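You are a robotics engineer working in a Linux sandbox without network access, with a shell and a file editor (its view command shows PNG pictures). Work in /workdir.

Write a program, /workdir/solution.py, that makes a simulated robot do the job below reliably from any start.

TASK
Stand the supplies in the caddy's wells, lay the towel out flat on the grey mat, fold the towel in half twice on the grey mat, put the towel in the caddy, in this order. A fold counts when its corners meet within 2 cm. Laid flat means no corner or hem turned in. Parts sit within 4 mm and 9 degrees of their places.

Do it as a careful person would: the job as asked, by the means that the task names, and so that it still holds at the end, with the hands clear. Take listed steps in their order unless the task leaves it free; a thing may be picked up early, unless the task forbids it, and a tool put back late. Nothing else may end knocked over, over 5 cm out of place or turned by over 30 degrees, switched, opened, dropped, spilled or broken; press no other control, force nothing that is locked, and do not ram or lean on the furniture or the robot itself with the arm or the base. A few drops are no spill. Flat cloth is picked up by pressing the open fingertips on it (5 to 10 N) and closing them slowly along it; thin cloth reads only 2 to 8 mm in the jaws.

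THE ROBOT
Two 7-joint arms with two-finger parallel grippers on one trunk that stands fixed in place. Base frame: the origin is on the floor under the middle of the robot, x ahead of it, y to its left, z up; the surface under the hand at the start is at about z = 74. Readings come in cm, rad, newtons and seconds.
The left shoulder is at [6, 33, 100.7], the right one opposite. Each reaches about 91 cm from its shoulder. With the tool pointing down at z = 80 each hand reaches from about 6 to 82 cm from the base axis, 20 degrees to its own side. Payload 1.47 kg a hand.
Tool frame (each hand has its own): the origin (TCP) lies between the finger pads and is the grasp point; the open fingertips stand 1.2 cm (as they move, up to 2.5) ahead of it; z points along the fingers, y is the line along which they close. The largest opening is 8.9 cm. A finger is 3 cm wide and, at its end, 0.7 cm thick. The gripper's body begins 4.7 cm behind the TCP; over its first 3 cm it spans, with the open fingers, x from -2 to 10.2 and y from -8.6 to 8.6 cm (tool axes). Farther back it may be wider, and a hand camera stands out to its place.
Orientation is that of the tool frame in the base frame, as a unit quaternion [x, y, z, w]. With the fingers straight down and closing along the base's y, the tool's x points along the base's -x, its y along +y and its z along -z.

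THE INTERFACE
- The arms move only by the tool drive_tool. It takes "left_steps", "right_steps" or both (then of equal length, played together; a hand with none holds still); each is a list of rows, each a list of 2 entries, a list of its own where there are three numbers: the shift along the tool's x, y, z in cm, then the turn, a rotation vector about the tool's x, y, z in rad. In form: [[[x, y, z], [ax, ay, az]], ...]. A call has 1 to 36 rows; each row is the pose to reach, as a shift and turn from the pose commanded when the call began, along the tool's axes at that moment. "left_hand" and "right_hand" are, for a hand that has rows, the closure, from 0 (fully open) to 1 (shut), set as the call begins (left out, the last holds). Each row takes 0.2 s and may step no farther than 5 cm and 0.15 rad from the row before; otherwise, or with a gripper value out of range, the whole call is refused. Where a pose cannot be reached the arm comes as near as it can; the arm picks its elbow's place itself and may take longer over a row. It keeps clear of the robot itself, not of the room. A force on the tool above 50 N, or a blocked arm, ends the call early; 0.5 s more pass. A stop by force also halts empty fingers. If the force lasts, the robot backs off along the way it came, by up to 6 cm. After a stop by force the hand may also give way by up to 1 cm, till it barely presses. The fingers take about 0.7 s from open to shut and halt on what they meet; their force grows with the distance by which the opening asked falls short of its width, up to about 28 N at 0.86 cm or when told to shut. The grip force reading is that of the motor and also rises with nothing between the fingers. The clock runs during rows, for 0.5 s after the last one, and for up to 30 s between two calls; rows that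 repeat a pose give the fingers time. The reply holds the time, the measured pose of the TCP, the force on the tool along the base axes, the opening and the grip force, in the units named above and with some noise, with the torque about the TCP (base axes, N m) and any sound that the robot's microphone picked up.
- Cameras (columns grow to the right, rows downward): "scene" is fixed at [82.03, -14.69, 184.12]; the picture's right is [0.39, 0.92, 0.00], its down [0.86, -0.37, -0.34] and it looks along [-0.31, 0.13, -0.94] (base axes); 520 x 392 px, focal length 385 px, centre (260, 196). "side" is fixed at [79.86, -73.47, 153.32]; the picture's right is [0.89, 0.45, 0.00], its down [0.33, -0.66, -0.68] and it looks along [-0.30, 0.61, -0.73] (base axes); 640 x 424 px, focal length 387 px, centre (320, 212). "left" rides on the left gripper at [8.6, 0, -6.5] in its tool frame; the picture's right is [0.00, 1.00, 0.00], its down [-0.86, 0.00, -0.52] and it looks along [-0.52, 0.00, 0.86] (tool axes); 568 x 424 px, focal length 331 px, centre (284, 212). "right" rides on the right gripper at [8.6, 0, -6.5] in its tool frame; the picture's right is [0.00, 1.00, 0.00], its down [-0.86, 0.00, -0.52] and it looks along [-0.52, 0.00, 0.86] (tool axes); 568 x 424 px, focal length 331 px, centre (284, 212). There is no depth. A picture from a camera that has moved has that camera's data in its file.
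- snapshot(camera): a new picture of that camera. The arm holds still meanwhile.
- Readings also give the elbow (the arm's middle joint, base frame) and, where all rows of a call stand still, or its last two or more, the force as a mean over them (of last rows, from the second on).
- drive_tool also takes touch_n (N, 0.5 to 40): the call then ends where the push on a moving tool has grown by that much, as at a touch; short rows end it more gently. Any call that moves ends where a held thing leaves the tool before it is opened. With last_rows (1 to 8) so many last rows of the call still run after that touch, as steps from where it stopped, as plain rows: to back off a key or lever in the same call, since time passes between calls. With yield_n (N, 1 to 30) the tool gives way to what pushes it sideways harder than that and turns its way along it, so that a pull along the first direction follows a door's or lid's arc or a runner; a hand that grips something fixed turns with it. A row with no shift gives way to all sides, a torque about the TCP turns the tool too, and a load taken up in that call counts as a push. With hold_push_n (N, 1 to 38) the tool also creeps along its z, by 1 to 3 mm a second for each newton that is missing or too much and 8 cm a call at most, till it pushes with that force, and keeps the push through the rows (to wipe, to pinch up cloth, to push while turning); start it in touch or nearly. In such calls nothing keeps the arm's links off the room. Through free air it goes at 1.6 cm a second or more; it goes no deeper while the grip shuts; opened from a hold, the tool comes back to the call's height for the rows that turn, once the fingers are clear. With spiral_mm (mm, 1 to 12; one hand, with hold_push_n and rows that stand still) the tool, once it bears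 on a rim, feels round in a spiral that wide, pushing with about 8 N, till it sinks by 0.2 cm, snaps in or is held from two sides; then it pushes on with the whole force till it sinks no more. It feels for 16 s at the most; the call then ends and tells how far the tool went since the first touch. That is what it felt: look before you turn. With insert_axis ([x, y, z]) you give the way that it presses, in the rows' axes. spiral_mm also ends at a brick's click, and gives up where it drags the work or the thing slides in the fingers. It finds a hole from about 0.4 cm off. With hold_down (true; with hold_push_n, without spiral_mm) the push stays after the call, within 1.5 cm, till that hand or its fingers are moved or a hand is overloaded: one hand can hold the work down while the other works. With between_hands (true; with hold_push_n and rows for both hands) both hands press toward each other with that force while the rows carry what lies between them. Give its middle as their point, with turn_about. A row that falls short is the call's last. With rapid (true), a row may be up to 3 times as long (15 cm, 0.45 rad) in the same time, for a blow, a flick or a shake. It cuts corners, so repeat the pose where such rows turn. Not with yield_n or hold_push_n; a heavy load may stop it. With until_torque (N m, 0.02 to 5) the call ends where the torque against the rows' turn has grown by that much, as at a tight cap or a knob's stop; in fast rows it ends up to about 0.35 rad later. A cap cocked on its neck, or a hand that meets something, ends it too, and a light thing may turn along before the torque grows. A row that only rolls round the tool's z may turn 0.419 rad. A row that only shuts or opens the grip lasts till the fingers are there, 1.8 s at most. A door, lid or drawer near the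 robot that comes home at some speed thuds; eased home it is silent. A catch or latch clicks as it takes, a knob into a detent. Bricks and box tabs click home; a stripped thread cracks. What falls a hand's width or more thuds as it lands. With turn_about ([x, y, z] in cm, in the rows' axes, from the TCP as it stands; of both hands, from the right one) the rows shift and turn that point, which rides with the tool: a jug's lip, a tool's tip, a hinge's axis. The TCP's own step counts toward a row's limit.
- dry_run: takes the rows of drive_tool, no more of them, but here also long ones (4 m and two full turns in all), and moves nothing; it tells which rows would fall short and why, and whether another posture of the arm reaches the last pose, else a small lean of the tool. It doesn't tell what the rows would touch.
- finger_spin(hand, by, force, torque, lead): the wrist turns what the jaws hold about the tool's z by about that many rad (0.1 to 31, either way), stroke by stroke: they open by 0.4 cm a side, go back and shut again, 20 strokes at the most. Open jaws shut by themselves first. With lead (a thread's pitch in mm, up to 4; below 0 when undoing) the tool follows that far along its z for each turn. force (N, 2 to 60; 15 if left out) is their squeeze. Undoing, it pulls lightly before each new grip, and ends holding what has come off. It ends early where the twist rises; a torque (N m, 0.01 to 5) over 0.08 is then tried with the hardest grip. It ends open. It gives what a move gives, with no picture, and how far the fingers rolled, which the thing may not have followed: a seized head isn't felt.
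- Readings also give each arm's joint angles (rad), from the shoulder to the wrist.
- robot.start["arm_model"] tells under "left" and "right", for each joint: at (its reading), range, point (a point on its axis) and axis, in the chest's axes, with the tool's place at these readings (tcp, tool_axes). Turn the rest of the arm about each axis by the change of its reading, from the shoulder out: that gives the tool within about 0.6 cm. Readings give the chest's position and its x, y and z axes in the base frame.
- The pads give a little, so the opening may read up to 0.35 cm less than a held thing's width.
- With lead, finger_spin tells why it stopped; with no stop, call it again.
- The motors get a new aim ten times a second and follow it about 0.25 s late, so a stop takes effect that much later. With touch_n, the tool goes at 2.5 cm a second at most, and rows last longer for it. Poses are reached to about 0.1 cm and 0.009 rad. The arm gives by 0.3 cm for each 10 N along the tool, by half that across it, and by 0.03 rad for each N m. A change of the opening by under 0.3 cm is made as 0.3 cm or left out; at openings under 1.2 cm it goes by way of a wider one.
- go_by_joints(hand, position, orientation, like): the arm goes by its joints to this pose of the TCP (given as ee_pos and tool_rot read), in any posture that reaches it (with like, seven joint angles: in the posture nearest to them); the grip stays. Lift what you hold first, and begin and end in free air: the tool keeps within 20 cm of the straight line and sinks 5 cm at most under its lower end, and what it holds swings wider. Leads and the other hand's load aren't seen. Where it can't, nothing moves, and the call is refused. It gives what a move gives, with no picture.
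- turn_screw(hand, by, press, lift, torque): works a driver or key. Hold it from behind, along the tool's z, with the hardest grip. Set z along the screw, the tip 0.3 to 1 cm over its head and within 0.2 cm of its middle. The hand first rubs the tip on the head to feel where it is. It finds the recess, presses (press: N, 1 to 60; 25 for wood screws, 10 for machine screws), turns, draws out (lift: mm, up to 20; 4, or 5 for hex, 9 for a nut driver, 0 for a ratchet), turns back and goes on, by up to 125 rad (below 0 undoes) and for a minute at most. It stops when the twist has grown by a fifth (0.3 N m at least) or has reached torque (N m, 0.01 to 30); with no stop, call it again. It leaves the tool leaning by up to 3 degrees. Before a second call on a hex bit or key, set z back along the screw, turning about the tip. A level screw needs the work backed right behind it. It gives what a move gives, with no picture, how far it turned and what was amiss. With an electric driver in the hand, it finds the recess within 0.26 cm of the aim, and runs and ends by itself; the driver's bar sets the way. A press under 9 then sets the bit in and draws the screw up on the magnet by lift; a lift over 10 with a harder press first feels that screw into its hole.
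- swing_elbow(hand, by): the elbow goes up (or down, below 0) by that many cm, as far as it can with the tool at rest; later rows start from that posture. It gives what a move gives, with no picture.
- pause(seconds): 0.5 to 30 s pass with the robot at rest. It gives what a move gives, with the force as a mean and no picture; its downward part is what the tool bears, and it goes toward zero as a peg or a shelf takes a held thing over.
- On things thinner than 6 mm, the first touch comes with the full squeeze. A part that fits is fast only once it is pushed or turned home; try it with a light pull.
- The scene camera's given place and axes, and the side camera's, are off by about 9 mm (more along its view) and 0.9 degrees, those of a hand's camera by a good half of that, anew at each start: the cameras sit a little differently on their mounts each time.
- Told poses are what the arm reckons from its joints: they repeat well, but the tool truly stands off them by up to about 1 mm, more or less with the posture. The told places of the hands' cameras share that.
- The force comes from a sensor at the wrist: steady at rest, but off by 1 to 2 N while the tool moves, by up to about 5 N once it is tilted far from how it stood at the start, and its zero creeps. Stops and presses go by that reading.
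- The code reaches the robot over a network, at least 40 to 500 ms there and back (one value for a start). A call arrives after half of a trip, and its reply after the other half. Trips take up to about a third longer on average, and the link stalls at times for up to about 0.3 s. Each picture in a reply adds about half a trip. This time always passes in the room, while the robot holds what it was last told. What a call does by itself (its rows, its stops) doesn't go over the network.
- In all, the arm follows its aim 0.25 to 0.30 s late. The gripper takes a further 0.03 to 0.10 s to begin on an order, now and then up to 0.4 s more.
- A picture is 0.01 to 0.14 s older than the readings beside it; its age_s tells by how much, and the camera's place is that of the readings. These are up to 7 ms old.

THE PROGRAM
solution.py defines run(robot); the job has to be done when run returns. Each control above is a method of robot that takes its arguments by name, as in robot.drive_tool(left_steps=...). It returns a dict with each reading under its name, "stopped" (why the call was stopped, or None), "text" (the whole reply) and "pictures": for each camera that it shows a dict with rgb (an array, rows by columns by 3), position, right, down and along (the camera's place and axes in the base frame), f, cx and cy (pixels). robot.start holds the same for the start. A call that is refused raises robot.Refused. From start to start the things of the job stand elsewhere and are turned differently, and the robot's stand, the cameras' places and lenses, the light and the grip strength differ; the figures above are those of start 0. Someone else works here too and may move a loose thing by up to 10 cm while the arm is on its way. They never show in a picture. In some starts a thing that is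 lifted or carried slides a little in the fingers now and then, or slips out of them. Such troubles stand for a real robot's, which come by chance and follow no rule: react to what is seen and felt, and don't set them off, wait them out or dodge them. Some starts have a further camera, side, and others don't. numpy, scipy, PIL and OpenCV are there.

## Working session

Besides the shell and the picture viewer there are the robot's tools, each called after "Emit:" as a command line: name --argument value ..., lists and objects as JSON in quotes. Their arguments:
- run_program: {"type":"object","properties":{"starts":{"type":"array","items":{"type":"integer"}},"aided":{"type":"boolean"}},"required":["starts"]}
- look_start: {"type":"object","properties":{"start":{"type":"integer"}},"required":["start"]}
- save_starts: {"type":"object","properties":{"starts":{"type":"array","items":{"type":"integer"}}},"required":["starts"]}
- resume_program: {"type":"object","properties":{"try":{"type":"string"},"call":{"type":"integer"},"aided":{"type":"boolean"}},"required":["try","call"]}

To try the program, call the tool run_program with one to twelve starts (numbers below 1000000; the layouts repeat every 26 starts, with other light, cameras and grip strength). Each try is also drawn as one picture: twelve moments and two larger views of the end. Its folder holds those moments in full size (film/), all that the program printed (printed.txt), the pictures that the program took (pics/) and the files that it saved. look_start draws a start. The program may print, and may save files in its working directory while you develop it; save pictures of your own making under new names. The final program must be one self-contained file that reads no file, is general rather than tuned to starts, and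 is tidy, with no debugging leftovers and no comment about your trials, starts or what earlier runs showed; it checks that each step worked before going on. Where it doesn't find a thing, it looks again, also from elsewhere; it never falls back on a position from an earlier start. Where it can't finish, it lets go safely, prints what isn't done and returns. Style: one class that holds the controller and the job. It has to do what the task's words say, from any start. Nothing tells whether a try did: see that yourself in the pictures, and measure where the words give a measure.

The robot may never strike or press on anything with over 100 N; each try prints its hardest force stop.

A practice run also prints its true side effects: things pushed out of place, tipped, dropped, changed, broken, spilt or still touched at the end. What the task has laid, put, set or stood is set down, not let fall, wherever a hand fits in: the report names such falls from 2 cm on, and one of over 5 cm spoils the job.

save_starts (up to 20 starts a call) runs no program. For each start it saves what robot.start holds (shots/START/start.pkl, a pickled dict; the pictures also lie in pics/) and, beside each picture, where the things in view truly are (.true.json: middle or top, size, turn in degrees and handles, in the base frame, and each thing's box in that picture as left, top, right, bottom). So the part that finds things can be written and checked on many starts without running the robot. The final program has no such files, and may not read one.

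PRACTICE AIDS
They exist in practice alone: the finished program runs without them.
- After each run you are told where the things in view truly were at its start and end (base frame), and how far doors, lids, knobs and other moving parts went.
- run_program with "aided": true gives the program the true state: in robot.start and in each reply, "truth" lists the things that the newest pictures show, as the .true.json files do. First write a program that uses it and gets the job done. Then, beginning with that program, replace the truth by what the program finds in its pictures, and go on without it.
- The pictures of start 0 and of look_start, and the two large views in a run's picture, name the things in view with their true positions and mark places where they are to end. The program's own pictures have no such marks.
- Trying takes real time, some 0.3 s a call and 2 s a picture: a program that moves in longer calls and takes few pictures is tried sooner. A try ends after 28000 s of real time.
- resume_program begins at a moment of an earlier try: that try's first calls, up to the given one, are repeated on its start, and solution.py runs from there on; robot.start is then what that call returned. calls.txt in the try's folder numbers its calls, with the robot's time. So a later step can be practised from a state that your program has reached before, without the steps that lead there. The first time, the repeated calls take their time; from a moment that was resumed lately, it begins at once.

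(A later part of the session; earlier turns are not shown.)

```bash
cd /workdir && cat src/d_supplies.py src/e_spread.py
```

```text
    # ---------------------------------------------------------------- getting to know the table

    def prepare(self):
        for hand in HANDS:
            self.park(hand)
            shots = [self.robot.start["pictures"][hand]]
            for twist in (0, 1.3, -2.6):
                self.go(hand, self.pose(hand) + [0, 0, 0, twist, 0, 0], opening=WIDE)
                shots.append(self.robot.snapshot(camera=hand)["pictures"][hand])
            self.set_mount(hand, shots)
            self.go(hand, self.pose(hand) + [0, 0, 0, 1.3, 0, 0])

    def search(self, thing, enough):
        """Finds the caddy or the mat: from the scene camera, else along the table; then from near."""
        for y in (None, 15, -15, 45, -45):
            xy = np.array([48, y or 0])
            if y is not None:
                self.use(self.nearer(xy))
            pic = self.picture("scene") if y is None else self.look(self.nearer(xy), xy, 55, lean=0.3)
            guess = self.locate(thing, [pic], xy, 90)
            if guess.score > enough / 2 and 25 < guess.place[0] < 75:
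                hand = self.nearer(guess.place)
                self.use(hand)
                pics = [self.look(hand, guess.place, 22 + thing.radius, twist) for twist in (-1.3, 1.3)]
                found = max((self.fit(thing, pics, guess.place, spin(k * np.pi / 2) @ guess.turn, 2.0)
                             for k in range(4)), key=lambda found: found.score)
                if found.score > enough:
                    return found
        return None

    def find_caddy(self):
        self.caddy = self.search(CADDY, 0.36)
        if self.caddy is None:
            raise RuntimeError("the caddy was not found")
        self.parked.discard("right")

    def in_caddy(self, x, y, z=0.0):
        return self.caddy.place + self.caddy.turn @ [x, y, z]

    def floor(self, xy):
        inside = abs((xy - self.caddy.place[:2]) @ self.caddy.turn[:2, :2]) < [12.5, 13.75]
        return CADDY_FLOOR * inside.all(-1)

    # ---------------------------------------------------------------- the supplies

    def well(self, name):
        thing = SUPPLIES[name]
        return Record(place=self.in_caddy(thing.well, WELLS_Y, CADDY_FLOOR + thing.middle),
                      turn=self.caddy.turn @ spin(np.pi / 2))

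    def is_seated(self, name, found):
        return norm(found.place - self.well(name).place) < 0.6 and found.turn[2, 2] > 0.97

    def is_in_bin(self, found):
        return norm(found.place[:2] - self.in_caddy(0, BIN_Y)[:2]) < 5

    def list_supplies(self):
        """Looks over the table beside and beyond the wells for supplies that stand there."""
        pics = []
        for x, y, twist in ((-4, 18, 0.4), (14, 20, -0.5), (28, 12, 0.4)):
            xy = self.in_caddy(x, y)
            self.use(self.nearer(xy))
            pics.append(self.look(self.nearer(xy), xy, 44, twist, 0.15))
        for name, thing in SUPPLIES.items():
            found = self.locate(thing, pics, self.in_caddy(14, 12), 35, floor=self.floor)
            if found.score > 0.15:
                self.places[name] = found

    @staticmethod
    def likeliest(fits, expected):
        """The best fit; between like ones, that in which the thing's top points as expected."""
        return max(fits, key=lambda found: found.score + 0.1 * (found.turn[:, 2] @ expected.turn[:, 2] > 0.9))

    def rest_fit(self, thing, pics, near, radius, expected):
        """The best fit among all the ways in which a thing can rest on the table."""
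        return self.likeliest([self.locate(thing, pics, near, radius, rest, self.floor) for rest in RESTS], expected)

    def propped_fit(self, thing, pics, found, guess):
        """The best fit of a thing that leans on something, near a fit on the table or a first guess."""
        middle, seeds = thing.parts[0][2].mean(0), ((found, 3.0), (found, 3.0), (found, 0.3), (guess, 0.3))
        turns = np.vstack([turn(self.random.normal(0, size, (2000, 3))) @ seed.turn for seed, size in seeds])
        middles = np.repeat([seed.place + seed.turn @ middle for seed, _ in seeds], 2000, 0)
        places = middles - turns @ middle + self.random.normal([0, 0, 0.7], 0.9, middles.shape)
        clear = places[:, 2] + (turns[:, 2] @ thing.hull.T).min(1) > -0.5
        return self.fit(thing, pics, places[clear], turns[clear], 0.7, ANY_WAY)

    def examine(self, name, guess, expected):
        """Looks at a supply from three sides to tell how it stands or lies."""
        thing, xy, hand = SUPPLIES[name], guess.place[:2], self.nearer(guess.place)
        self.use(hand)
        pics = [self.look(hand, xy, 26 if self.floor(xy) else 40, twist) for twist in (-2.0, 0, 2.0)]
        if norm(xy - self.caddy.place[:2]) < 15:
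            self.follow_caddy(pics)
        found = self.rest_fit(thing, pics, xy, 6, expected)
        propped = self.propped_fit(thing, pics, found, guess)
        found, free = (propped, ANY_WAY) if propped.score > found.score + 0.12 else (found, ON_TABLE)
        if abs(found.turn[2, 2]) < 0.9 or free is ANY_WAY:
            middle, other = thing.parts[0][2].mean(0), found.turn @ turn([np.pi, 0, 0])
            flipped = self.fit(thing, pics, found.place + (found.turn - other) @ middle, other, 0.3, free)
            found = self.likeliest([found, flipped], expected)
        return found

    def hunt(self, name):
        """Finds a supply that is not where it was last seen, wherever and however it lies."""
        last, doubts = self.places.pop(name, self.well(name)), []
        spots = [self.in_caddy(x, y) for x in (0, 25, 42) for y in (-32, -5, 22)]
        for xy in sorted([last.place, *spots], key=lambda xy: norm(xy - last.place)):
            self.use(self.nearer(xy))
            guess = self.rest_fit(SUPPLIES[name], [self.look(self.nearer(xy), xy, 46, lean=0.3)], xy, 30, last)
            if guess.score > 0.3 and all(norm(guess.place - seen.place) > 4 for seen in doubts):
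                doubts.append(self.examine(name, guess, last))
                if doubts[-1].score > 0.6:
                    break
        found = max(doubts, key=lambda found: found.score, default=None)
        if found is None or found.score < 0.35:
            raise RuntimeError(f"the {name} was not found")
        self.places[name] = found

    def clutter(self, name):
        """Points on the caddy and on the other supplies, which the hand has to miss."""
        xs, ys = np.arange(-12.5, 13), np.linspace(-13.75, 6.85, 21)
        points = np.vstack([box(xs, ys[[0, -1]], (3,)), box(xs[[0, -1]], ys, (3,)), box(xs, (8.5, 12), (2,))])
        points = [self.caddy.place + points @ self.caddy.turn.T]
        for other, found in self.places.items():
            if other != name:
                hull = SUPPLIES[other].hull
                hull = np.vstack([hull, (hull[:, None] + hull).reshape(-1, 3)[::1 + len(hull) // 4] / 2])
                points.append(found.place + hull @ found.turn.T)
        return np.vstack(points)

    def strain(self, hand, pose, opening, clutter):
        """How awkward a pose is: near clutter or the table, leaning, twisted or hard to reach."""
        axes = attitude(pose[3], pose[4:])
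        x, y, z = ((clutter - pose[:3]) @ axes).T
        y = abs(y) - opening / 2
        fingers = np.max([abs(x) - 1.6, -y, 0.9 * (y - 0.8 + 0.48 * z), z], 0)
        body = np.max([-3.5 - x, x - 10.5, y - 4.5, z + 7], 0)
        camera = pose[:3] + axes @ [10.2, 0, -7.2]
        gap = min(np.minimum(fingers, body).min(), camera[2] - 1.5)
        outward = ((camera - self.caddy.place) @ self.caddy.turn[:, :2] - [45, 28]).max()
        twist = abs(pose[3] - self.bearing(hand, pose) - np.pi)
        span, lean = self.span(hand, pose[:3], pose[4:]), norm(pose[4:])
        return (3 * max(0.7 - gap, 0) + 0.15 * max(outward, 0) + lean + 20 * max(lean - 1.1, 0)
                + 0.15 * twist + 5 * max(twist - 2.3, 0) + max(span - SPAN, 0) + 0.3 * max(24 - span, 0))

    def grips(self, name, found):
        """Ways to take a supply: the closing line's yaw, the width, and the tilt seen along it."""
        thing, axis = SUPPLIES[name], found.turn[:, 2]
        if thing.sides > 4 and abs(axis[2]) < 0.985:
            lines = [(angle(axis), thing.size[0])]
        elif thing.sides > 4:
            lines = [(k * np.pi / 6, thing.size[0]) for k in range(6)]
        else:
            level = abs(found.turn[2, :2]).min() + 0.15
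            lines = [(angle(found.turn[:, k]) + np.pi / 2, thing.size[k]) for k in (0, 1) if abs(found.turn[2, k]) < level]
        return [(yaw + half, width, np.arctan2(axis[:2] @ heading(yaw + half), axis[2]))
                for yaw, width in lines for half in (0, np.pi)]

    def goals(self, name, found, yaw, tilt):
        """Where a supply so gripped may go next: (price, place, the hand's yaw, its new tilt).

        One that stands goes to its well. One that has fallen is laid in the bin, where a
        leaning hand has room to take it and stand it up.
        """
        thing, square = SUPPLIES[name], angle(self.caddy.turn[:, 0]) + np.pi / 2
        if found.turn[2, 2] > 0.985:
            first = square + (yaw - angle(found.turn[:, 0]) if thing.sides <= 4 else 0)
            return [(0, None, first + k * 2 * np.pi / thing.sides, 0) for k in range(thing.sides)]
        side = np.sign(tilt)
        return [*[(0, self.in_caddy(0, BIN_Y - 2), square + k * np.pi / 6, 0) for k in range(12)],
                (4, self.in_caddy(0, BIN_Y), square + (np.pi if side > 0 else 0), side * np.pi / 2),
                (8, self.in_caddy(0, BIN_Y), square, side * np.pi)]

    def plan(self, name, found):
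        """The easiest pair of a grip on a supply and a place to put it."""
        thing, clutter, plans = SUPPLIES[name], self.clutter(name), []
        stands = found.turn[2, 2] > 0.985
        foot = found.place[2] + (thing.hull @ found.turn[2]).min()
        for hand in HANDS:
            for yaw, width, tilt in self.grips(name, found):
                yaw = self.easy(hand, found.place, yaw)
                ahead = -heading(yaw)
                outward = ahead * np.sign(ahead @ heading(self.bearing(hand, found.place)))
                for lean in (0, 1.05) if self.is_in_bin(found) and not stands else (0,):
                    grip = self.reach(hand, spot(found.place, foot + 3.5, yaw, ahead * lean), outward)
                    axes = attitude(yaw, grip[4:])
                    grip[:3] = found.place + axes[:, 2] * 0.6
                    grip[2] = max(grip[2], foot + (thing.grip if stands else 0.3) + 1.5 * abs(axes[2, 0]))
                    cost = (self.strain(hand, grip, width + 2, clutter) + 0.7 * (hand in self.parked)
                            + 0.8 * (width > thing.size[1]))
                    for price, xy, new_yaw, new_tilt in self.goals(name, found, yaw, tilt):
                        plan = Record(hand=hand, grip=grip, width=width, xy=xy, lean=grip[4:] @ ahead - tilt + new_tilt,
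                                      yaw=new_yaw - angle(self.caddy.turn[:, 0]),
                                      place=axes.T @ (found.place - grip[:3]), turn=axes.T @ found.turn)
                        plan.cost = cost + price + self.strain(hand, self.put_pose(name, plan), width + 1, clutter)
                        plans.append(plan)
        return min(plans, key=lambda plan: plan.cost)

    def put_pose(self, name, plan):
        """The hand's pose at which the thing it holds rests at its goal."""
        xy = self.well(name).place if plan.xy is None else plan.xy
        yaw = self.easy(plan.hand, xy, plan.yaw + angle(self.caddy.turn[:, 0]))
        lean = -heading(yaw) * plan.lean
        axes = attitude(yaw, lean)
        z = CADDY_FLOOR - (SUPPLIES[name].hull @ (axes @ plan.turn)[2]).min()
        return np.r_[np.r_[xy[:2], z] - axes @ plan.place, yaw, lean]

    def pick(self, name):
        """Takes a supply where it was last seen; gives the plan it was taken by, or None."""
        thing, found = SUPPLIES[name], self.places[name]
        plan = self.plan(name, found)
        hand, top = plan.hand, found.place[2] + (thing.hull @ found.turn[2]).max()
        self.use(hand)
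        twist = plan.grip[3] - self.bearing(hand, plan.grip) - np.pi
        pics = [self.look(hand, found.place, 25, twist - np.copysign(0.9, twist))]
        seen = self.fit(thing, pics, found.place, found.turn, 0.8)
        if seen.score < 0.3:
            return None
        plan = self.plan(name, seen)
        if plan.hand != hand:
            hand = plan.hand
            self.use(hand)
        hover = plan.grip + UP * (top + 1.3 + 1.5 * np.sin(norm(plan.grip[4:])) - plan.grip[2])
        if not self.travel(hand, hover, opening=plan.width + 2):
            return None
        pics.append(self.picture(hand))
        found = self.places[name] = self.fit(thing, pics, seen.place, seen.turn, 0.3)
        if self.match(thing, pics[1:], found.place[None], found.turn[None], 0.3)[0] < 0.25:
            return None
        twist = wrap(angle((found.turn @ seen.turn.T)[:, 0])) if thing.sides <= 4 or found.turn[2, 2] < 0.985 else 0
        grip = spot(plan.grip[:2] + (found.place - seen.place)[:2], plan.grip[2], plan.grip[3] + twist,
                    spin(twist)[:2, :2] @ plan.grip[4:])
        self.go(hand, grip + UP * (hover[2] - grip[2]), grip, step=1.0, settle=1, touch_n=4)
        short = self.pose(hand)[2] - grip[2]
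        if short > 1:
            return None
        plan.place -= self.axes(hand)[2] * short
        self.hold([hand], 2, plan.width - 0.3)
        self.hold([hand], 2, 0)
        return plan if self.holds(plan) else None

    def holds(self, plan):
        return abs(self.opening(plan.hand) - plan.width) < 0.45

    def follow_caddy(self, pics):
        """Keeps track of the caddy, which slides at a light push."""
        found = self.fit(CADDY, pics, self.caddy.place, self.caddy.turn, 0.5, anchor=0.03)
        anew = self.locate(CADDY, pics, self.caddy.place, 25) if found.score < 0.2 else found
        self.caddy = anew if anew.score > found.score + 0.15 else found

    def bring(self, name, plan, height, pics):
        """Brings the held supply that high over its goal, and looks where the caddy is."""
        hand, put = plan.hand, self.put_pose(name, plan)
        there = self.travel(hand, put + UP * height, put[2] + height, step=3.5)
        self.places[name] = Record(place=np.r_[self.pose(hand)[:2], 0], turn=self.axes(hand) @ plan.turn)
        if not there or not self.holds(plan):
            return False
        pics.append(self.picture(hand))
        self.follow_caddy(pics)
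        return True

    def put(self, name, plan):
        """Sets the held supply down at its goal; tells whether it came to rest there."""
        hand, pics = plan.hand, []
        if not all(self.bring(name, plan, height, pics) for height in (CARRY, 4.5)):
            return False
        put, down = self.put_pose(name, plan), (-self.axes(hand)[2]).tolist()
        self.go(hand, *[put + UP * 3.5] * 3, put - UP * 0.7, step=0.35, touch_n=2.5)
< truncated lines 269-437 >
...  fingers = attitude(0, pose[4:])[:, 2]
        return pose + np.r_[fingers / min(fingers[2], -0.7) * height * [1, 1, 0], 0, 0, 0] + UP * height

    def has_cloth(self, *hands):
        return all(0.14 < self.opening(hand) < 3.5 for hand in hands)

    def pinch(self, hand, pose, opening, sweep=None):
        """Presses the open fingertips on the cloth, shuts them and lifts them a little.

        With a sweep, the hand follows the outer finger inward, which scoops up all layers of an edge.
        """
        self.go(hand, *[self.above(pose, height) for height in (2.5, 1, 0.5)], opening=opening, touch_n=8)
        self.hold([hand], 5, hold_push_n=7)
        if sweep is None:
            self.hold([hand], 2, 0, hold_push_n=7)
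        else:
            shift = np.r_[0.2 * opening * sweep, 0]
            for share in (0.7, 0.4, 0):
                row = [(shift @ self.axes(hand)).tolist(), [0, 0, 0]]
                self.drive({hand: [row] * 3}, opening * share, hold_push_n=7)
            pose = pose + np.r_[3 * shift, 0, 0, 0]
        self.go(hand, self.above(pose, 2), step=2)
        return self.has_cloth(hand)

    def aim(self, hand, corner, offset, inward, along, opening, tilt):
        """A pinch at that offset from a corner, or as little farther in as leaves the fingers free."""
        for extra in np.arange(0, 7, 0.5):
            for bite in (offset + extra * along, offset + extra * unit(inward + along)):
                pose = self.pinch_pose(hand, corner + bite, inward, opening, tilt)
                if self.is_free(pose, opening):
                    self.bites[hand] = bite
                    return pose
        return None

    def take_corner(self, hand, corner, inward, along=np.zeros(2), inset=1.0, opening=4.0, tilt=0.1,
                    aside=1.6, radius=4.0, layers=1):
        """Pinches a corner after a close look: across the tip, or across a hem that runs along."""
        for more in (0, 0.6, 1.2):
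            style = aside * along + (inset + more) * inward, inward, along, opening + more, tilt
            pose = self.aim(hand, corner, *style)
            if pose is None or not self.hover(hand, self.above(pose, 7), opening + more):
                return False
            corner = self.spot_corner(hand, corner, -unit(inward + along), radius, layers)
            pose = None if corner is None else self.aim(hand, corner, *style)
            if pose is None:
                return False
            if (self.pinch(hand, pose, opening + more, None if layers == 1 else inward)
                    and self.opening(hand) > PLY * (layers - 0.5)):
                return True
            self.hold([hand], 2, opening)
        return False

    def take_tip(self, hand, points, tip):
        """Pinches a tip of the outline; a hand that has to lean shuts across its lean."""
        inward = unit(points[norm(points - tip) < 6].mean(0) - tip)
        if norm(self.reach(hand, spot(tip, 2, 0))[4:]) < 0.05:
            return self.take_corner(hand, tip, inward, radius=7)
        hems = sorted((heading(angle(inward) + half) for half in (np.pi / 4, -np.pi / 4)),
                      key=lambda hem: abs(hem @ heading(self.bearing(hand, tip))))
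        return self.take_corner(hand, tip, *hems, radius=7)

    def take_edge(self, ends, **style):
        """Pinches both ends of a hem, given the other hand's end first, with the towel beyond it."""
        along = unit(ends[1] - ends[0])
        inward = across(along) * self.side
        return (self.take_corner(self.other, ends[0], inward, along, **style)
                and self.take_corner(self.main, ends[1], inward, -along, **style))

    def carry(self, ways, step=3.5, settle=0):
        """Moves hands that hold the towel; tells whether they still do."""
        return self.move(ways, step, settle) and self.has_cloth(*ways)

    def move_both(self, *pairs, **pace):
        return self.move(dict(zip((self.other, self.main), zip(*pairs))), **pace)

    def carry_both(self, *pairs, step=3.5, settle=0):
        return self.move_both(*pairs, step=step, settle=settle) and self.has_cloth(*HANDS)

    def release(self, *hands, opening=3.0):
        self.hold(hands, 2, opening)
        self.move({hand: [self.above(self.pose(hand), 3), self.pose(hand) + UP * 10] for hand in hands}, step=3)

    def drop_towel(self):
        """Lets down on the mat whatever the hands hold of the towel."""
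        ways = {}
        for hand, y in ((self.other, 12), (self.main, -12)):
            pose = self.pose(hand)
            if self.is_shut(hand) and self.has_cloth(hand) and pose[2] > 5:
                ways[hand] = [spot(self.on_mat(-12, y), height, pose[3]) for height in (pose[2], 4)]
            elif self.is_shut(hand):
                self.release(hand)
        if ways:
            self.move(ways, 3.5)
            self.release(*ways)

    def stretch(self, pair, most):
        """Draws the hands apart, with poses pair(width), until the cloth pulls; gives that width, or 0."""
        slack = None
        for width in np.arange(min(self.gap(), most - 4), most, 1.2):
            self.move_both(pair(width), step=2, settle=1)
            line = unit(self.tcp("right") - self.tcp("left"))
            pull = np.subtract(self.now["left_ft_force"], self.now["right_ft_force"]) @ line / 2
            slack = min(pull, 0.8) if slack is None else slack
            if pull > slack + 1.2:
                return (width - 0.7 * ramp(pull - slack, 2, 4)) * self.has_cloth(*HANDS)
        return 0

    def gap(self):
        return norm(self.pose("left")[:3] - self.pose("right")[:3])

    # ---------------------------------------------------------------- spreading the towel

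    def take_heap(self, points):
        """The main hand takes the towel by a tip that juts out, or else by its middle."""
        main, middle = self.main, points.mean(0)
        free = points[self.room(points) > 2]
        self.use(main)
        if np.ptp(np.vstack([free, middle]), axis=0).max() < 4 or self.floor(middle):
            aim = self.reach(main, spot(middle, 2, self.bearing(main, middle) + np.pi))
            return self.hover(main, aim + UP * 12, 5) and self.pinch(main, aim, 5)
        handy = unit(self.mat.place[:2] - middle) * min(norm(self.mat.place[:2] - middle) / 50, 0.5)
        merit = (norm(free - middle) - np.maximum(norm(free - SHOULDER[main][:2]) - 76, 0)
                 + (free - middle) @ (handy + self.random.normal(0, 0.1, 2)))
        return self.take_tip(main, points, free[np.argmax(merit)])

    def lay_long(self):
        """Hangs the towel from the main hand and draws it down in a line across the mat."""
        main, pose, first, along = self.main, self.pose(self.main), self.line.first, self.line.along
        yaw = self.easy(main, first, angle(along) + np.pi / 2, np.pi)
        far = max(run for run in range(30, 59) if run == 30 or norm(first + along * run - SHOULDER[main][:2]) < 84)
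        up = [spot(pose, 14, pose[3]), spot((pose[:2] + self.on_mat(12, 0)) / 2, 38, pose[3]), spot(first + along * far, 54, yaw)]
        down = [spot(first + along * run, height, yaw) for run, height in ((far, 51), (min(far, 48), 45), (21, 21), (2, 4), (0, 2))]
        if not self.carry({main: up}, settle=8) or not self.carry({main: down}):
            return False
        self.release(main)
        return True

    def find_diagonal(self, points):
        """Takes the towel by two opposite corners: whatever hangs lowest from a hand is a corner."""
        first, along = self.line.first, self.line.along
        held = self.take_heap(points)
        for _ in range(3):
            if not held or not self.lay_long():
                return False
            points = self.survey(first + along * 24, 58)
            tip = points[np.argmax(norm(points - first))]
            end = points[np.argmax(norm(points - tip))]
            held = self.take_tip(self.main, points, tip)
            if held and norm(tip - end) > 46:
                return self.take_tip(self.other, points, end)
        return False

    def hem_line(self, pic, start, end):
        """How clearly a hem shows between two corners; one under another flap doesn't."""
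        marks = start + np.linspace(0.25, 0.85, 25)[:, None, None] * (end - start)
        marks = marks + np.linspace(-1.2, 1.2, 17)[:, None] * across(unit(end - start))
        lines = np.nan_to_num(self.sample(pic, "crease", (marks - pic.position[:2]) / (pic.position[2] - 0.7)))
        return np.percentile(lines.max(1), 20)

    def find_long_hem(self):
        """Lays the towel, held by its diagonal, as two triangles; takes and lays the top one's long hem."""
        main, other, first, along, out = self.main, self.other, self.line.first, self.line.along, self.line.out
        yaws, width = [self.pose(hand)[3] for hand in (other, main)], self.gap() - 2

        def pair(width, off=21, height=30):
            return [spot(first + out * off + along * run, height, yaw) for run, yaw in zip((0, width), yaws)]

        width = self.carry_both(pair(width, 2, 14), pair(width)) and self.stretch(pair, 55)
        legs = (21, 26), (11, 13), (-1, 3), (-3, 1.5)
        if not width or not self.carry_both(*[pair(width - 1, *leg) for leg in legs], step=3):
            return False
        self.release(main)
        pic, held = self.look(main, first + along * 25 + out * 12, 44, lean=0.4), self.pose(other)[:2]
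        points = self.outline(pic).points
        flaps = -99 * ((points - held) @ out < 10)
        far, near = (points[np.argmax(points @ (out + share * along) + flaps)] for share in (0.6, -0.6))
        end = points[np.argmax(points @ (along - 0.3 * out))]
        far_line = self.hem_line(pic, held, far) * (max(30, norm(far - end) - 2) < norm(far - held) < 44)
        near_line = self.hem_line(pic, end, near) * (max(33, norm(near - held) + 3) < norm(near - end) < 44)
        if near_line > max(far_line, 2 * (far_line > 0)) and norm(near - SHOULDER[other][:2]) < 85:
            if not self.take_tip(main, points, end):
                return False
            self.release(other)
            return self.take_tip(other, points, near) and self.lay(False)
        return far_line > 0 and self.take_tip(main, points, far) and self.lay(False, True)

    def lay(self, toward, steep=False):
        """Hangs the towel from the long hem that the hands hold, and lays it across the mat."""
        hands, (x, y) = (self.other, self.main), self.bed - [0, 0.4]
        starts, width = [self.pose(hand) for hand in hands], self.gap() - 3
        square = angle(self.way(1, 0)) + np.pi / 2
        yaws = [pose[3] + wrap(square - pose[3], np.pi) * (not steep) for pose in starts]

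        def pair(width, ahead=3 if toward else -12 - x, height=36):
            return [spot(self.on_mat(x + ahead, y + half * width), height, yaw) for half, yaw in zip((0.5, -0.5), yaws)]

        if toward or not steep:
            lift = [[spot(pose, 12, pose[3]) for pose in starts]]
        else:
            over, slack = self.on_mat(-10, y - 8), starts[1] + 0.08 * (starts[0] - starts[1])
            high = np.sqrt(max(width ** 2 - norm(over - starts[0][:2]) ** 2, 100))
            lift = [[starts[0], spot(slack, 8, yaws[1])], [starts[0], spot(over, high + 2, yaws[1])],
                    [starts[0] + UP * 18, spot(over, high + 20, yaws[1])]]
        width = self.carry_both(*lift, pair(width)) and self.stretch(pair, 42)
        if not width:
            return False
        far = self.farthest(92.2 if toward else 89.2, y + width / 2) - x
        first = min(far, 22) if toward else -25.5 - x
        legs = (((first, 31), (first - 9, 24), (0, 12), (-10, 3), (-14, 1.2)) if toward else
                ((first + 10, 25), (min(far, first + 37), 4)))
        self.carry_both(pair(width - 0.7, first, 34 if toward else 33), step=3, settle=4)
        if not self.has_cloth(*hands) or not self.move_both(*[pair(width - 0.7, *leg) for leg in legs], step=3):
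            return False
        if toward:
            self.hold(hands, 2, 3.5)
            back = np.r_[self.way(-5, 0), 0, 0, 0, 0]
            lows = [spot(pose, 0.9 + 1.5 * np.sin(norm(pose[4:])), pose[3], pose[4:]) for pose in map(self.pose, hands)]
            self.move({hand: [low, low + back, low + back + UP * 10] for hand, low in zip(hands, lows)}, step=2)
        else:
            self.release(*hands)
        return True

    def measure(self, points):
        """An outline as four corners (near ones first, the other hand's first) and its faults."""
        local = (points - self.mat.place[:2]) @ self.mat.axes
        order = [np.argmax(local @ way) for way in ((-1, 1), (-1, -1), (1, -1), (1, 1))]
        corners, bows, fills = points[order], [], []
        contour = points.astype(np.float32)
        for k, corner in enumerate(corners):
            along = unit(corners[k - 3] - corner + 1e-6)
            marks = corner + np.linspace(0.1, 0.9, 17)[:, None] * (corners[k - 3] - corner)
            bows.append(max(abs(cv2.pointPolygonTest(contour, mark.tolist(), True)) for mark in marks))
            ring = points[abs(norm(points - corner) - 3) < 0.3] - corner
            fills.append(np.ptp(wrap(np.arctan2(ring[:, 1], ring[:, 0]) - angle(along))) if len(ring) else np.pi)
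        return Record(corners=corners, sides=norm(np.roll(corners, -1, 0) - corners), bows=np.array(bows),
                      angles=np.degrees(fills), area=cv2.contourArea(contour), local=local[order])

    def is_flat(self, shape):
        return (shape.area > 1190 and (abs(shape.sides - [39.6, 31.3, 39.6, 31.3]) < 1.4).all()
                and shape.bows.max() < 1.3 and shape.angles.max() < 112)

    def has_near_hem(self, shape):
        return (33 < shape.sides[0] < 43 and shape.bows[0] < 6 and shape.area > 900
                and shape.local[:2, 0].min() > -25.8 and norm(shape.corners[0] - SHOULDER[self.other][:2]) < 84)

    def spread(self, xy):
        """Works on the towel, last seen at that place, until it lies flat in its place; gives its shape.

        The hem that trails in a lay comes out straight, so laying toward and away take turns.
        """
        toward, lays = False, 0
        while self.rounds > 0:
            self.rounds -= 1
            points, xy = self.survey(xy), self.on_mat(*self.bed)
            shape = self.measure(points)
            flat = self.is_flat(shape)
            if flat and (abs(shape.local) < [25, 22.5]).all():
                return shape
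            if lays < 6 and self.has_near_hem(shape):
                toward = flat or not toward
                held = self.take_edge(shape.corners[:2], inset=0.9, opening=3.4)
                laid, lays = held and self.lay(toward), lays + (1 if held else 4)
            else:
                toward, lays = False, 0
                laid = self.find_diagonal(points) and self.find_long_hem()
            if not laid:
                self.drop_towel()
        raise RuntimeError("the towel did not come right")
```

```bash
cd /workdir && cat src/f_fold.py; ls; ls dev
```

```text
    # ---------------------------------------------------------------- folding and stowing

    def swing(self, ends, height, low, outwards, layers=1, back=np.zeros(2)):
        """Leads held hems over in an arc to (corner, offset) each; looks at the corners on the way.

        Of a towel that has been drawn back by lifting, the arc's first half is left out.
        """
        starts = {hand: self.pose(hand) + spot(back, 0, 0) for hand in ends}
        legs = ((0.1, 0.55), (0.3, 0.95), (0.5, 1), (0.7, 0.9), (0.7, 0.9))[2 * int(back.any()):]

        def arc(hand, legs):
            goal = np.add(*ends[hand])
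            floor = low + 1.2 * norm(self.reach(hand, spot(goal, 2, 0))[4:])
            return [spot(starts[hand][:2] + (goal - starts[hand][:2]) * share, max(height * rise, floor), starts[hand][3])
                    for share, rise in legs]

        if not self.carry({hand: arc(hand, legs) for hand in ends}, 2.5):
            return False
        for hand, outward in zip(ends, outwards):
            corner = self.spot_corner(hand, ends[hand][0], outward, 3 + 0.15 * norm(back), layers)
            ends[hand] = ends[hand][0] if corner is None else corner, ends[hand][1]
        if not self.carry({hand: arc(hand, ((0.9, 0.55), (1, 0), (1, 0))) for hand in ends}, 2.5):
            return False
        self.release(*ends)
        return True

    def fold_once(self, flat):
        """Both hands lay the near hem on the far one.

        The top layer goes a little to the left, as the outer one takes the longer way in the next fold.
        A far hem that is out of reach is first drawn nearer, by lifting the near one.
        """
        if not self.take_edge(flat.corners[:2], inset=0.8, opening=3.0):
            return False
        along = unit(flat.corners[2] - flat.corners[3])
        ahead, ends, back = across(along) * self.side, {}, np.zeros(2)
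        beyond = flat.local[3, 0] - max(self.farthest(83.5, flat.local[3, 1]), -5.5)
        if beyond > 1.5:
            back = -beyond * ahead
            self.move({hand: [self.pose(hand) + UP * (3 + 1.2 * beyond)] for hand in HANDS}, 2.5)
        for hand, corner in ((self.other, flat.corners[3]), (self.main, flat.corners[2])):
            bite, tab = self.bites[hand], 0.45 if hand == "left" else 0.9
            ends[hand] = corner + back, (bite @ along - 0.85 * self.side) * along - (bite @ ahead + tab) * ahead
        return self.swing(ends, 7, 2, (unit(ahead - along), unit(ahead + along)), back=back)

    def far_side(self, shape):
        """A folded shape's far corners, right and left, and its directions to the left and ahead."""
        near, far = shape.corners[:2][::-self.side], shape.corners[2:][::self.side]
        left = unit(near[1] - near[0] + far[1] - far[0])
        return *far, left, -across(left)

    def fold_again(self, strip):
        """One hand lays the strip's right end on its left end."""
        first, last, left, ahead = self.far_side(strip)
        self.use(self.main)
        if not self.take_corner(self.main, first, left, -ahead, inset=0.8, opening=3.2, tilt=0.15, aside=6, layers=2):
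            return False
        bite = self.bites[self.main]
        offset = (bite @ ahead) * ahead - (bite @ left + 0.9) * left
        return self.swing({self.main: (last, offset)}, 10, 2.5, [unit(ahead + left)], 2)

    def folded(self, shape, length, width):
        """Looks at the towel where that shape lay; gives its new shape if it has that size, else None."""
        shape = self.measure(self.survey(shape.corners.mean(0), 22 + 0.6 * length))
        excess = shape.sides - [length, width, length, width]
        return shape if -2 < excess.min() and excess.max() < 2.2 and shape.bows.max() < 1.6 else None

    def fold(self, flat):
        """Folds the towel in half twice; gives the stack's shape, or None."""
        strip = self.fold_once(flat) and self.folded(flat, 40.2, 15.6)
        return strip and self.fold_again(strip) and self.folded(strip, 20.3, 16)

    def clear_stack(self, stack):
        """Slides the stack from the caddy, by a fingertip on its crease, until open fingers fit at its corners."""
        for _ in range(3):
            right, corner, left, ahead = self.far_side(stack)
            if self.is_free(spot(corner - 2 * (left + ahead), 0, angle(left + ahead)), WIDE + 1):
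                return stack
            hand, xy = self.main, right + 3 * left - 8 * ahead
            pose = self.reach(hand, spot(xy, 0.5, self.bearing(hand, xy) + np.pi))
            self.use(hand)
            if self.hover(hand, pose + UP * 5, 0):
                self.go(hand, pose + UP * 3, pose, step=1, touch_n=3)
                row = np.r_[-left, 0] @ self.axes(hand)
                self.drive({hand: [[(row * run).tolist(), [0, 0, 0]] for run in (0, 1, 2, 3, 3)]}, hold_push_n=3)
                self.rise(hand, 8)
            stack = self.folded(stack, 20.3, 16)
            if not stack:
                break
        return None

    def take_stack(self, hand, corner, inward):
        """Gathers all four corners: the fingertips stand on the mat at both sides of them, and shut."""
        yaw, side = self.easy(hand, corner, angle(inward)), across(inward)
        for width in (8.2, 7.4, 6.6, 5.8):
            if not self.hover(hand, spot(corner + 2.5 * inward, 7, yaw), WIDE):
                break
            seen = self.outline(self.picture(hand), 1.0)
            near = seen.points[seen.real & (norm(seen.points - corner) < 9)]
            if len(near) < 20:
                break
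            near = near[np.argsort(near @ inward)]
            low, high = np.minimum.accumulate(near @ side), np.maximum.accumulate(near @ side)
            k = np.searchsorted(high - low, width) - 1
            corner = near[0]
            middle = inward * (near[k] @ inward - 1.5) + side * (low[k] + high[k]) / 2
            grip = self.reach(hand, spot(middle, 0, yaw), -inward)
            grip[2] = abs(attitude(yaw, grip[4:])[2, :2]) @ [1.5, 5] - 1.25
            self.go(hand, grip + UP * 4, grip + UP * 1.5, grip + UP * 0.3, touch_n=5)
            self.hold([hand], 3, hold_push_n=4)
            if self.pose(hand)[2] > grip[2] + 0.55:
                continue
            for opening in (7.5, 6, 4, 0):
                self.hold([hand], 2, opening, hold_push_n=4)
            self.go(hand, grip + UP * 4, spot(grip[:2] + 4 * inward, 7, yaw), step=2)
            if self.has_cloth(hand) and not self.shows_cloth(hand, corner + np.linspace(1.5, 3, 4)[:, None] * inward):
                return True
            self.go(hand, grip + UP * 3, step=2)
            self.release(hand, opening=self.opening(hand) + 2.5)
        return False

    def shows_cloth(self, hand, points):
        pic = self.picture(hand)
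        return np.nan_to_num(self.sample(pic, "blue", (points - pic.position[:2]) / pic.position[2])).mean() > 0.5

    def stow(self, stack):
        """Hangs the stack from its corners, turns it a quarter and draws it down into the bin."""
        self.look_at_caddy()
        stack = self.clear_stack(stack)
        if not stack:
            return False
        _, corner, left, ahead = self.far_side(stack)
        hand, inward = "left" if norm(corner - SHOULDER["left"][:2]) < 69 else "right", -unit(left + ahead)
        self.use(hand)
        if not self.take_stack(hand, corner, inward):
            return False
        yaw = self.pose(hand)[3]
        turned = yaw + wrap(angle(self.caddy.turn[:, 0]) - angle(ahead) - np.pi / 2)

        def over_bin(run, height):
            return spot(self.in_caddy(8.3 - 0.79 * run, BIN_Y - 6 + 0.61 * run), height, turned)

        up = spot(corner + 20 * inward, 22, yaw), spot(corner + 24 * inward, 30, yaw)
        if not self.carry({hand: [*up, over_bin(20, 31)]}, 3, settle=4):
            return False
        pic = self.picture(hand)
        pic.hidden |= cv2.dilate((self.likeness(pic, "blue") > 0.3).astype(np.uint8), np.ones((9, 9), np.uint8)) > 0
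        self.follow_caddy([pic])
        down = over_bin(20, 28), over_bin(20, 24), over_bin(14, 18), over_bin(3, 3.5), over_bin(0, 1)
        if not self.carry({hand: down}, 2):
            return False
        for opening in (2.5, 3.7):
            self.hold([hand], 2, opening)
        self.release(hand, opening=4.8)
        return self.lies_in_bin(self.look_at_caddy())

    def lies_in_bin(self, pic):
        seen = self.outline(pic, 2, 8.5)
        local = (seen.points - self.in_caddy(0, BIN_Y)[:2]) @ self.caddy.turn[:2, :2]
        return 200 < seen.area < 400 and (abs(local) < [13.5, 11.5]).all()

    # ---------------------------------------------------------------- the job

    def stow_towel(self):
        """Spreads, folds and stows the towel; begins anew when one of these goes wrong."""
        self.find_mat()
        xy = self.in_caddy(28, -5)
        while True:
            self.done = 1
            flat = self.spread(xy)
            self.done = 2
            stack = self.fold(flat)
            self.done += bool(stack)
            if stack and self.stow(stack):
                return
            self.drop_towel()
            xy = self.on_mat(*self.bed)

    def run(self):
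        try:
            self.prepare()
            self.stand_supplies()
            self.stow_towel()
            for name in self.empty_wells(self.look_at_caddy()):
                print(f"Not done: the {name} no longer shows in its well.")
        except (RuntimeError, self.robot.Refused) as trouble:
            print(f"Not done: {', '.join(STEPS[self.done:])} ({trouble}).")
            self.let_go()
        for hand in HANDS:
            self.park(hand)


def run(robot):
    Job(robot).run()
__pycache__
dev
mk.sh
pics
runs
sh2.py
shots
show.py
solution.py
src
start0
tools.py
v
base0.py
base1.py
base2.py
base3.py
base4.py
base5.py
cal.py
cal2.py
cal3.py
events.py
faces.py
ftip.py
ftip2.py
hooks.py
mkres.py
mock.py
off.py
pinch_stats.py
queue.txt
res_f2.py
res_sl.py
run_far.py
run_fold.py
run_job.py
run_list.py
run_reach.py
run_reach2.py
run_spread.py
run_stack.py
run_sup.py
stats.py
sup0.py
sup_stats.py
t1.py
t10.py
t11.py
t12.py
t13.py
t14.py
t15.py
t16.py
t17.py
t18.py
t19.py
t2.py
t20.py
t3.py
t4.py
t5.py
t6.py
t7.py
t8.py
t9.py
tell.py
tune.py
```

```bash
cd /workdir && sed -n 262,340p src/d_supplies.py; sed -n 1,110p src/e_spread.py
```

```text
    def put(self, name, plan):
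        """Sets the held supply down at its goal; tells whether it came to rest there."""
        hand, pics = plan.hand, []
        if not all(self.bring(name, plan, height, pics) for height in (CARRY, 4.5)):
            return False
        put, down = self.put_pose(name, plan), (-self.axes(hand)[2]).tolist()
        self.go(hand, *[put + UP * 3.5] * 3, put - UP * 0.7, step=0.35, touch_n=2.5)
        touch = self.pose(hand)[2]
        if plan.xy is None and touch > put[2] + 0.3:
            feel = dict(spiral_mm=4) if touch > put[2] + RIM - 0.4 else {}
            self.hold([hand], 3, hold_push_n=6, insert_axis=down, **feel)
            if self.pose(hand)[2] > max(put[2] + RIM, touch - 0.8) - 0.4:
                plan.xy = self.in_caddy(0, BIN_Y)
                return self.put(name, plan)
        self.hold([hand], 2, plan.width + 1)
        self.go(hand, self.pose(hand) + UP * 3, self.pose(hand) + UP * 8, step=2.5)
        return True

    def shows_seated(self, name, pic, enough):
        well = self.well(name)
        found = self.fit(SUPPLIES[name], [pic], well.place, well.turn, 0.2, np.eye(6)[:2])
        return found.score > enough and self.is_seated(name, found)

    def looks_seated(self, name, hand):
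        self.rise(hand, 18, opening=WIDE, settle=2)
        pic = self.picture(hand)
        self.follow_caddy([pic])
        return self.shows_seated(name, pic, 0.45)

    def look_at_caddy(self):
        """A picture across the bin toward the wells."""
        xy = self.in_caddy(0, 1)
        hand = self.nearer(xy)
        self.use(hand)
        twist = wrap(angle(self.caddy.turn[:, 1]) - self.bearing(hand, xy) - np.pi)
        pic = self.look(hand, xy, 38, np.clip(twist, -2, 2))
        self.follow_caddy([pic])
        return pic

    def empty_wells(self, pic):
        return [name for name in SUPPLIES if not self.shows_seated(name, pic, 0.25)]

    def stand_supply(self, name):
        for _ in range(14):
            if name not in self.places:
                self.hunt(name)
            if self.is_seated(name, self.places[name]):
                return
            plan = self.pick(name)
            if plan and self.put(name, plan) and plan.xy is None and self.looks_seated(name, plan.hand):
                self.places[name] = self.well(name)
                return
            self.let_go()
            self.hunt(name)
        raise RuntimeError(f"the {name} does not stand in its well")

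    def stand_supplies(self):
        self.find_caddy()
        self.list_supplies()
        for name in SUPPLIES:
            self.stand_supply(name)
        for name in self.empty_wells(self.look_at_caddy()):
            self.hunt(name)
            self.stand_supply(name)

    def let_go(self):
        """Sets down what a hand may still hold, opens it and lifts it clear."""
        for hand in HANDS:
            if hand not in self.parked:
                if self.is_shut(hand) and self.opening(hand) > 0.14:
                    self.go(hand, self.pose(hand) * (1 - UP) + UP, step=1.0, touch_n=3)
                self.hold([hand], 2, min(self.opening(hand) + 2, WIDE))
                self.rise(hand, 14, step=3)


    # ---------------------------------------------------------------- handling cloth

    def find_mat(self):
        """Finds the mat, and plans the towel's place on it within the reach of both hands."""
        self.mat = self.search(MAT, 0.15)
        if self.mat is None:
            raise RuntimeError("the grey mat was not found")
        self.main = self.nearer(self.mat.place)
        self.other = "left" if self.main == "right" else "right"
        self.side = 1 if self.other == "left" else -1
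        self.mat.axes = spin(wrap(angle(self.mat.turn[:, 0]), np.pi / 2))[:2, :2] * [1, self.side]
        self.bed = np.clip([self.farthest(92) - 24, (6 - self.farthest(86)) / 3], [-8.4, 0], [-2, 1.7])
        aside = ramp(abs(self.mat.place[1]), 28, 44)    # there one arm has to keep from under the other
        self.line = Record(first=self.on_mat(min(8 * aside - 17, self.farthest(82.5, 17)), 13 + 4 * aside),
                           along=self.way(*heading(-0.79 - 0.14 * aside)), out=self.way(*heading(0.78 - 0.14 * aside)))

    def farthest(self, radius, y=19):
        """How far out along its side of the mat the farther hand gets within that radius."""
        x, y = (self.on_mat(0, y) - SHOULDER[self.other][:2]) @ self.mat.axes
        return np.sqrt(max(radius ** 2 - y ** 2, 0)) - x

    def way(self, x, y):
        """A direction on the mat: x away from the robot, y toward the farther hand's side."""
        return self.mat.axes @ [x, y]

    def on_mat(self, x, y):
        return self.mat.place[:2] + self.way(x, y)

    def outline(self, pic, height=0.3, limit=22):
        """The towel's outline at that height, and which of its points are real edges.

        Blue that lies more than limit past the caddy's middle is not the towel's.
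        """
        teal = cv2.erode((self.likeness(pic, "teal") > 0.5).astype(np.uint8), np.ones((5, 5), np.uint8))
        self.foreign = self.ground(pic, 5 * np.argwhere(teal[::5, ::5])[:, ::-1], 2)
        mask = (self.likeness(pic, "blue") > 0.5).astype(np.uint8)
        uv = np.argwhere(mask)
        mask[tuple(uv.T)] = (self.ground(pic, uv[:, ::-1], 0) - self.caddy.place[:2]) @ self.caddy.turn[:2, 1] < limit
        mask = cv2.morphologyEx(mask, cv2.MORPH_CLOSE, np.ones((5, 5), np.uint8))
        uv = max(cv2.findContours(mask, cv2.RETR_EXTERNAL, cv2.CHAIN_APPROX_NONE)[0],
                 key=cv2.contourArea, default=np.zeros((1, 1, 2), int))[:, 0]
        blind = cv2.dilate(pic.hidden.astype(np.uint8), np.ones((5, 5), np.uint8), borderValue=1)
        points = self.ground(pic, uv, height)
        return Record(points=points, real=blind[uv[:, 1], uv[:, 0]] == 0,
                      area=cv2.contourArea(points.astype(np.float32)))

    def room(self, points):
        """How far these places are from the caddy and from other cloth."""
        outside = abs((points - self.caddy.place[:2]) @ self.caddy.turn[:2, :2]) - [12.5, 13.75]
        return np.minimum(norm(np.maximum(outside, 0)), norm(points[:, None] - self.foreign).min(1, initial=99))

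    def is_free(self, pose, opening):
        """Whether open fingers in that pose keep off the caddy and other cloth."""
        fingers = np.vstack([box((-1.5, 0, 1.5), np.linspace(-1, 1, 7) * (opening / 2 + thick), (z,))
                             for thick, z in ((0.8, 0), (2.1, -2.8))])
        return self.room((pose[:3] + fingers @ attitude(pose[3], pose[4:]).T)[:, :2]).min() > 0.7

    def survey(self, first, size=50):
        """The towel's whole outline, looked for at that place first."""
        for xy in (first, self.on_mat(0, 0), self.in_caddy(28, -5), self.in_caddy(0, 0), self.on_mat(25, -20 * self.side)):
            for distance in (size, size + 7, size + 14):
                hand = self.main if norm(xy[:2] - self.mat.place[:2]) < 30 else self.nearer(xy)
                self.use(hand)
                seen = self.outline(self.look(hand, xy, distance, -self.bearing(hand, xy), 0.4))
                if seen.area < 70:
                    break
                if seen.real.all() or distance > size + 10:
                    return seen.points
                xy = (seen.points.min(0) + seen.points.max(0)) / 2
        raise RuntimeError("the towel was not found")

    def spot_corner(self, hand, corner, outward, radius=4.0, layers=1):
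        """The corner near that place that juts out that way, as the hand's camera sees it now.

        Of several layers, it is the corner of the square that holds them all.
        """
        seen = self.outline(self.picture(hand), 0.3 if layers == 1 else 1.0)
        near = seen.points[seen.real & (norm(seen.points - corner) < radius)]
        tip = near[np.argmax(near @ outward)] if len(near) else None
        if tip is None or norm(tip - corner) > radius - 0.3:
            return None
        if layers == 1:
            return tip
        hems = heading(angle(outward) + np.array([-1, 1]) * np.pi / 4)
        return (near[norm(near - tip) < 2.5] @ hems.T).max(0) @ hems

    def pinch_pose(self, hand, middle, inward, opening, tilt):
        """The pose in which open fingertips touch down across a hem; it leans along the hem if it must."""
        yaw = self.easy(hand, middle, angle(inward) + np.pi / 2, np.pi)
        along = across(inward) * np.sign(across(inward) @ heading(self.bearing(hand, middle)))
        pose = self.reach(hand, spot(middle, 2, yaw, inward * tilt), along)
        if norm(pose[4:]) > 0.8:
            pose = self.reach(hand, spot(middle, 2, yaw, inward * tilt))
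        dip = abs(attitude(yaw, pose[4:])[2])
        return spot(middle + along * min(1.05, 2.8 * dip[0]), 0.3 + 1.5 * dip[0] + (opening / 2 + 0.7) * dip[1],
                    yaw, pose[4:])

    @staticmethod
    def above(pose, height):
        """The pose drawn back along the fingers to that much higher."""
        fingers = attitude(0, pose[4:])[:, 2]
        return pose + np.r_[fingers / min(fingers[2], -0.7) * height * [1, 1, 0], 0, 0, 0] + UP * height

    def has_cloth(self, *hands):
        return all(0.14 < self.opening(hand) < 3.5 for hand in hands)

    def pinch(self, hand, pose, opening, sweep=None):
        """Presses the open fingertips on the cloth, shuts them and lifts them a little.
```

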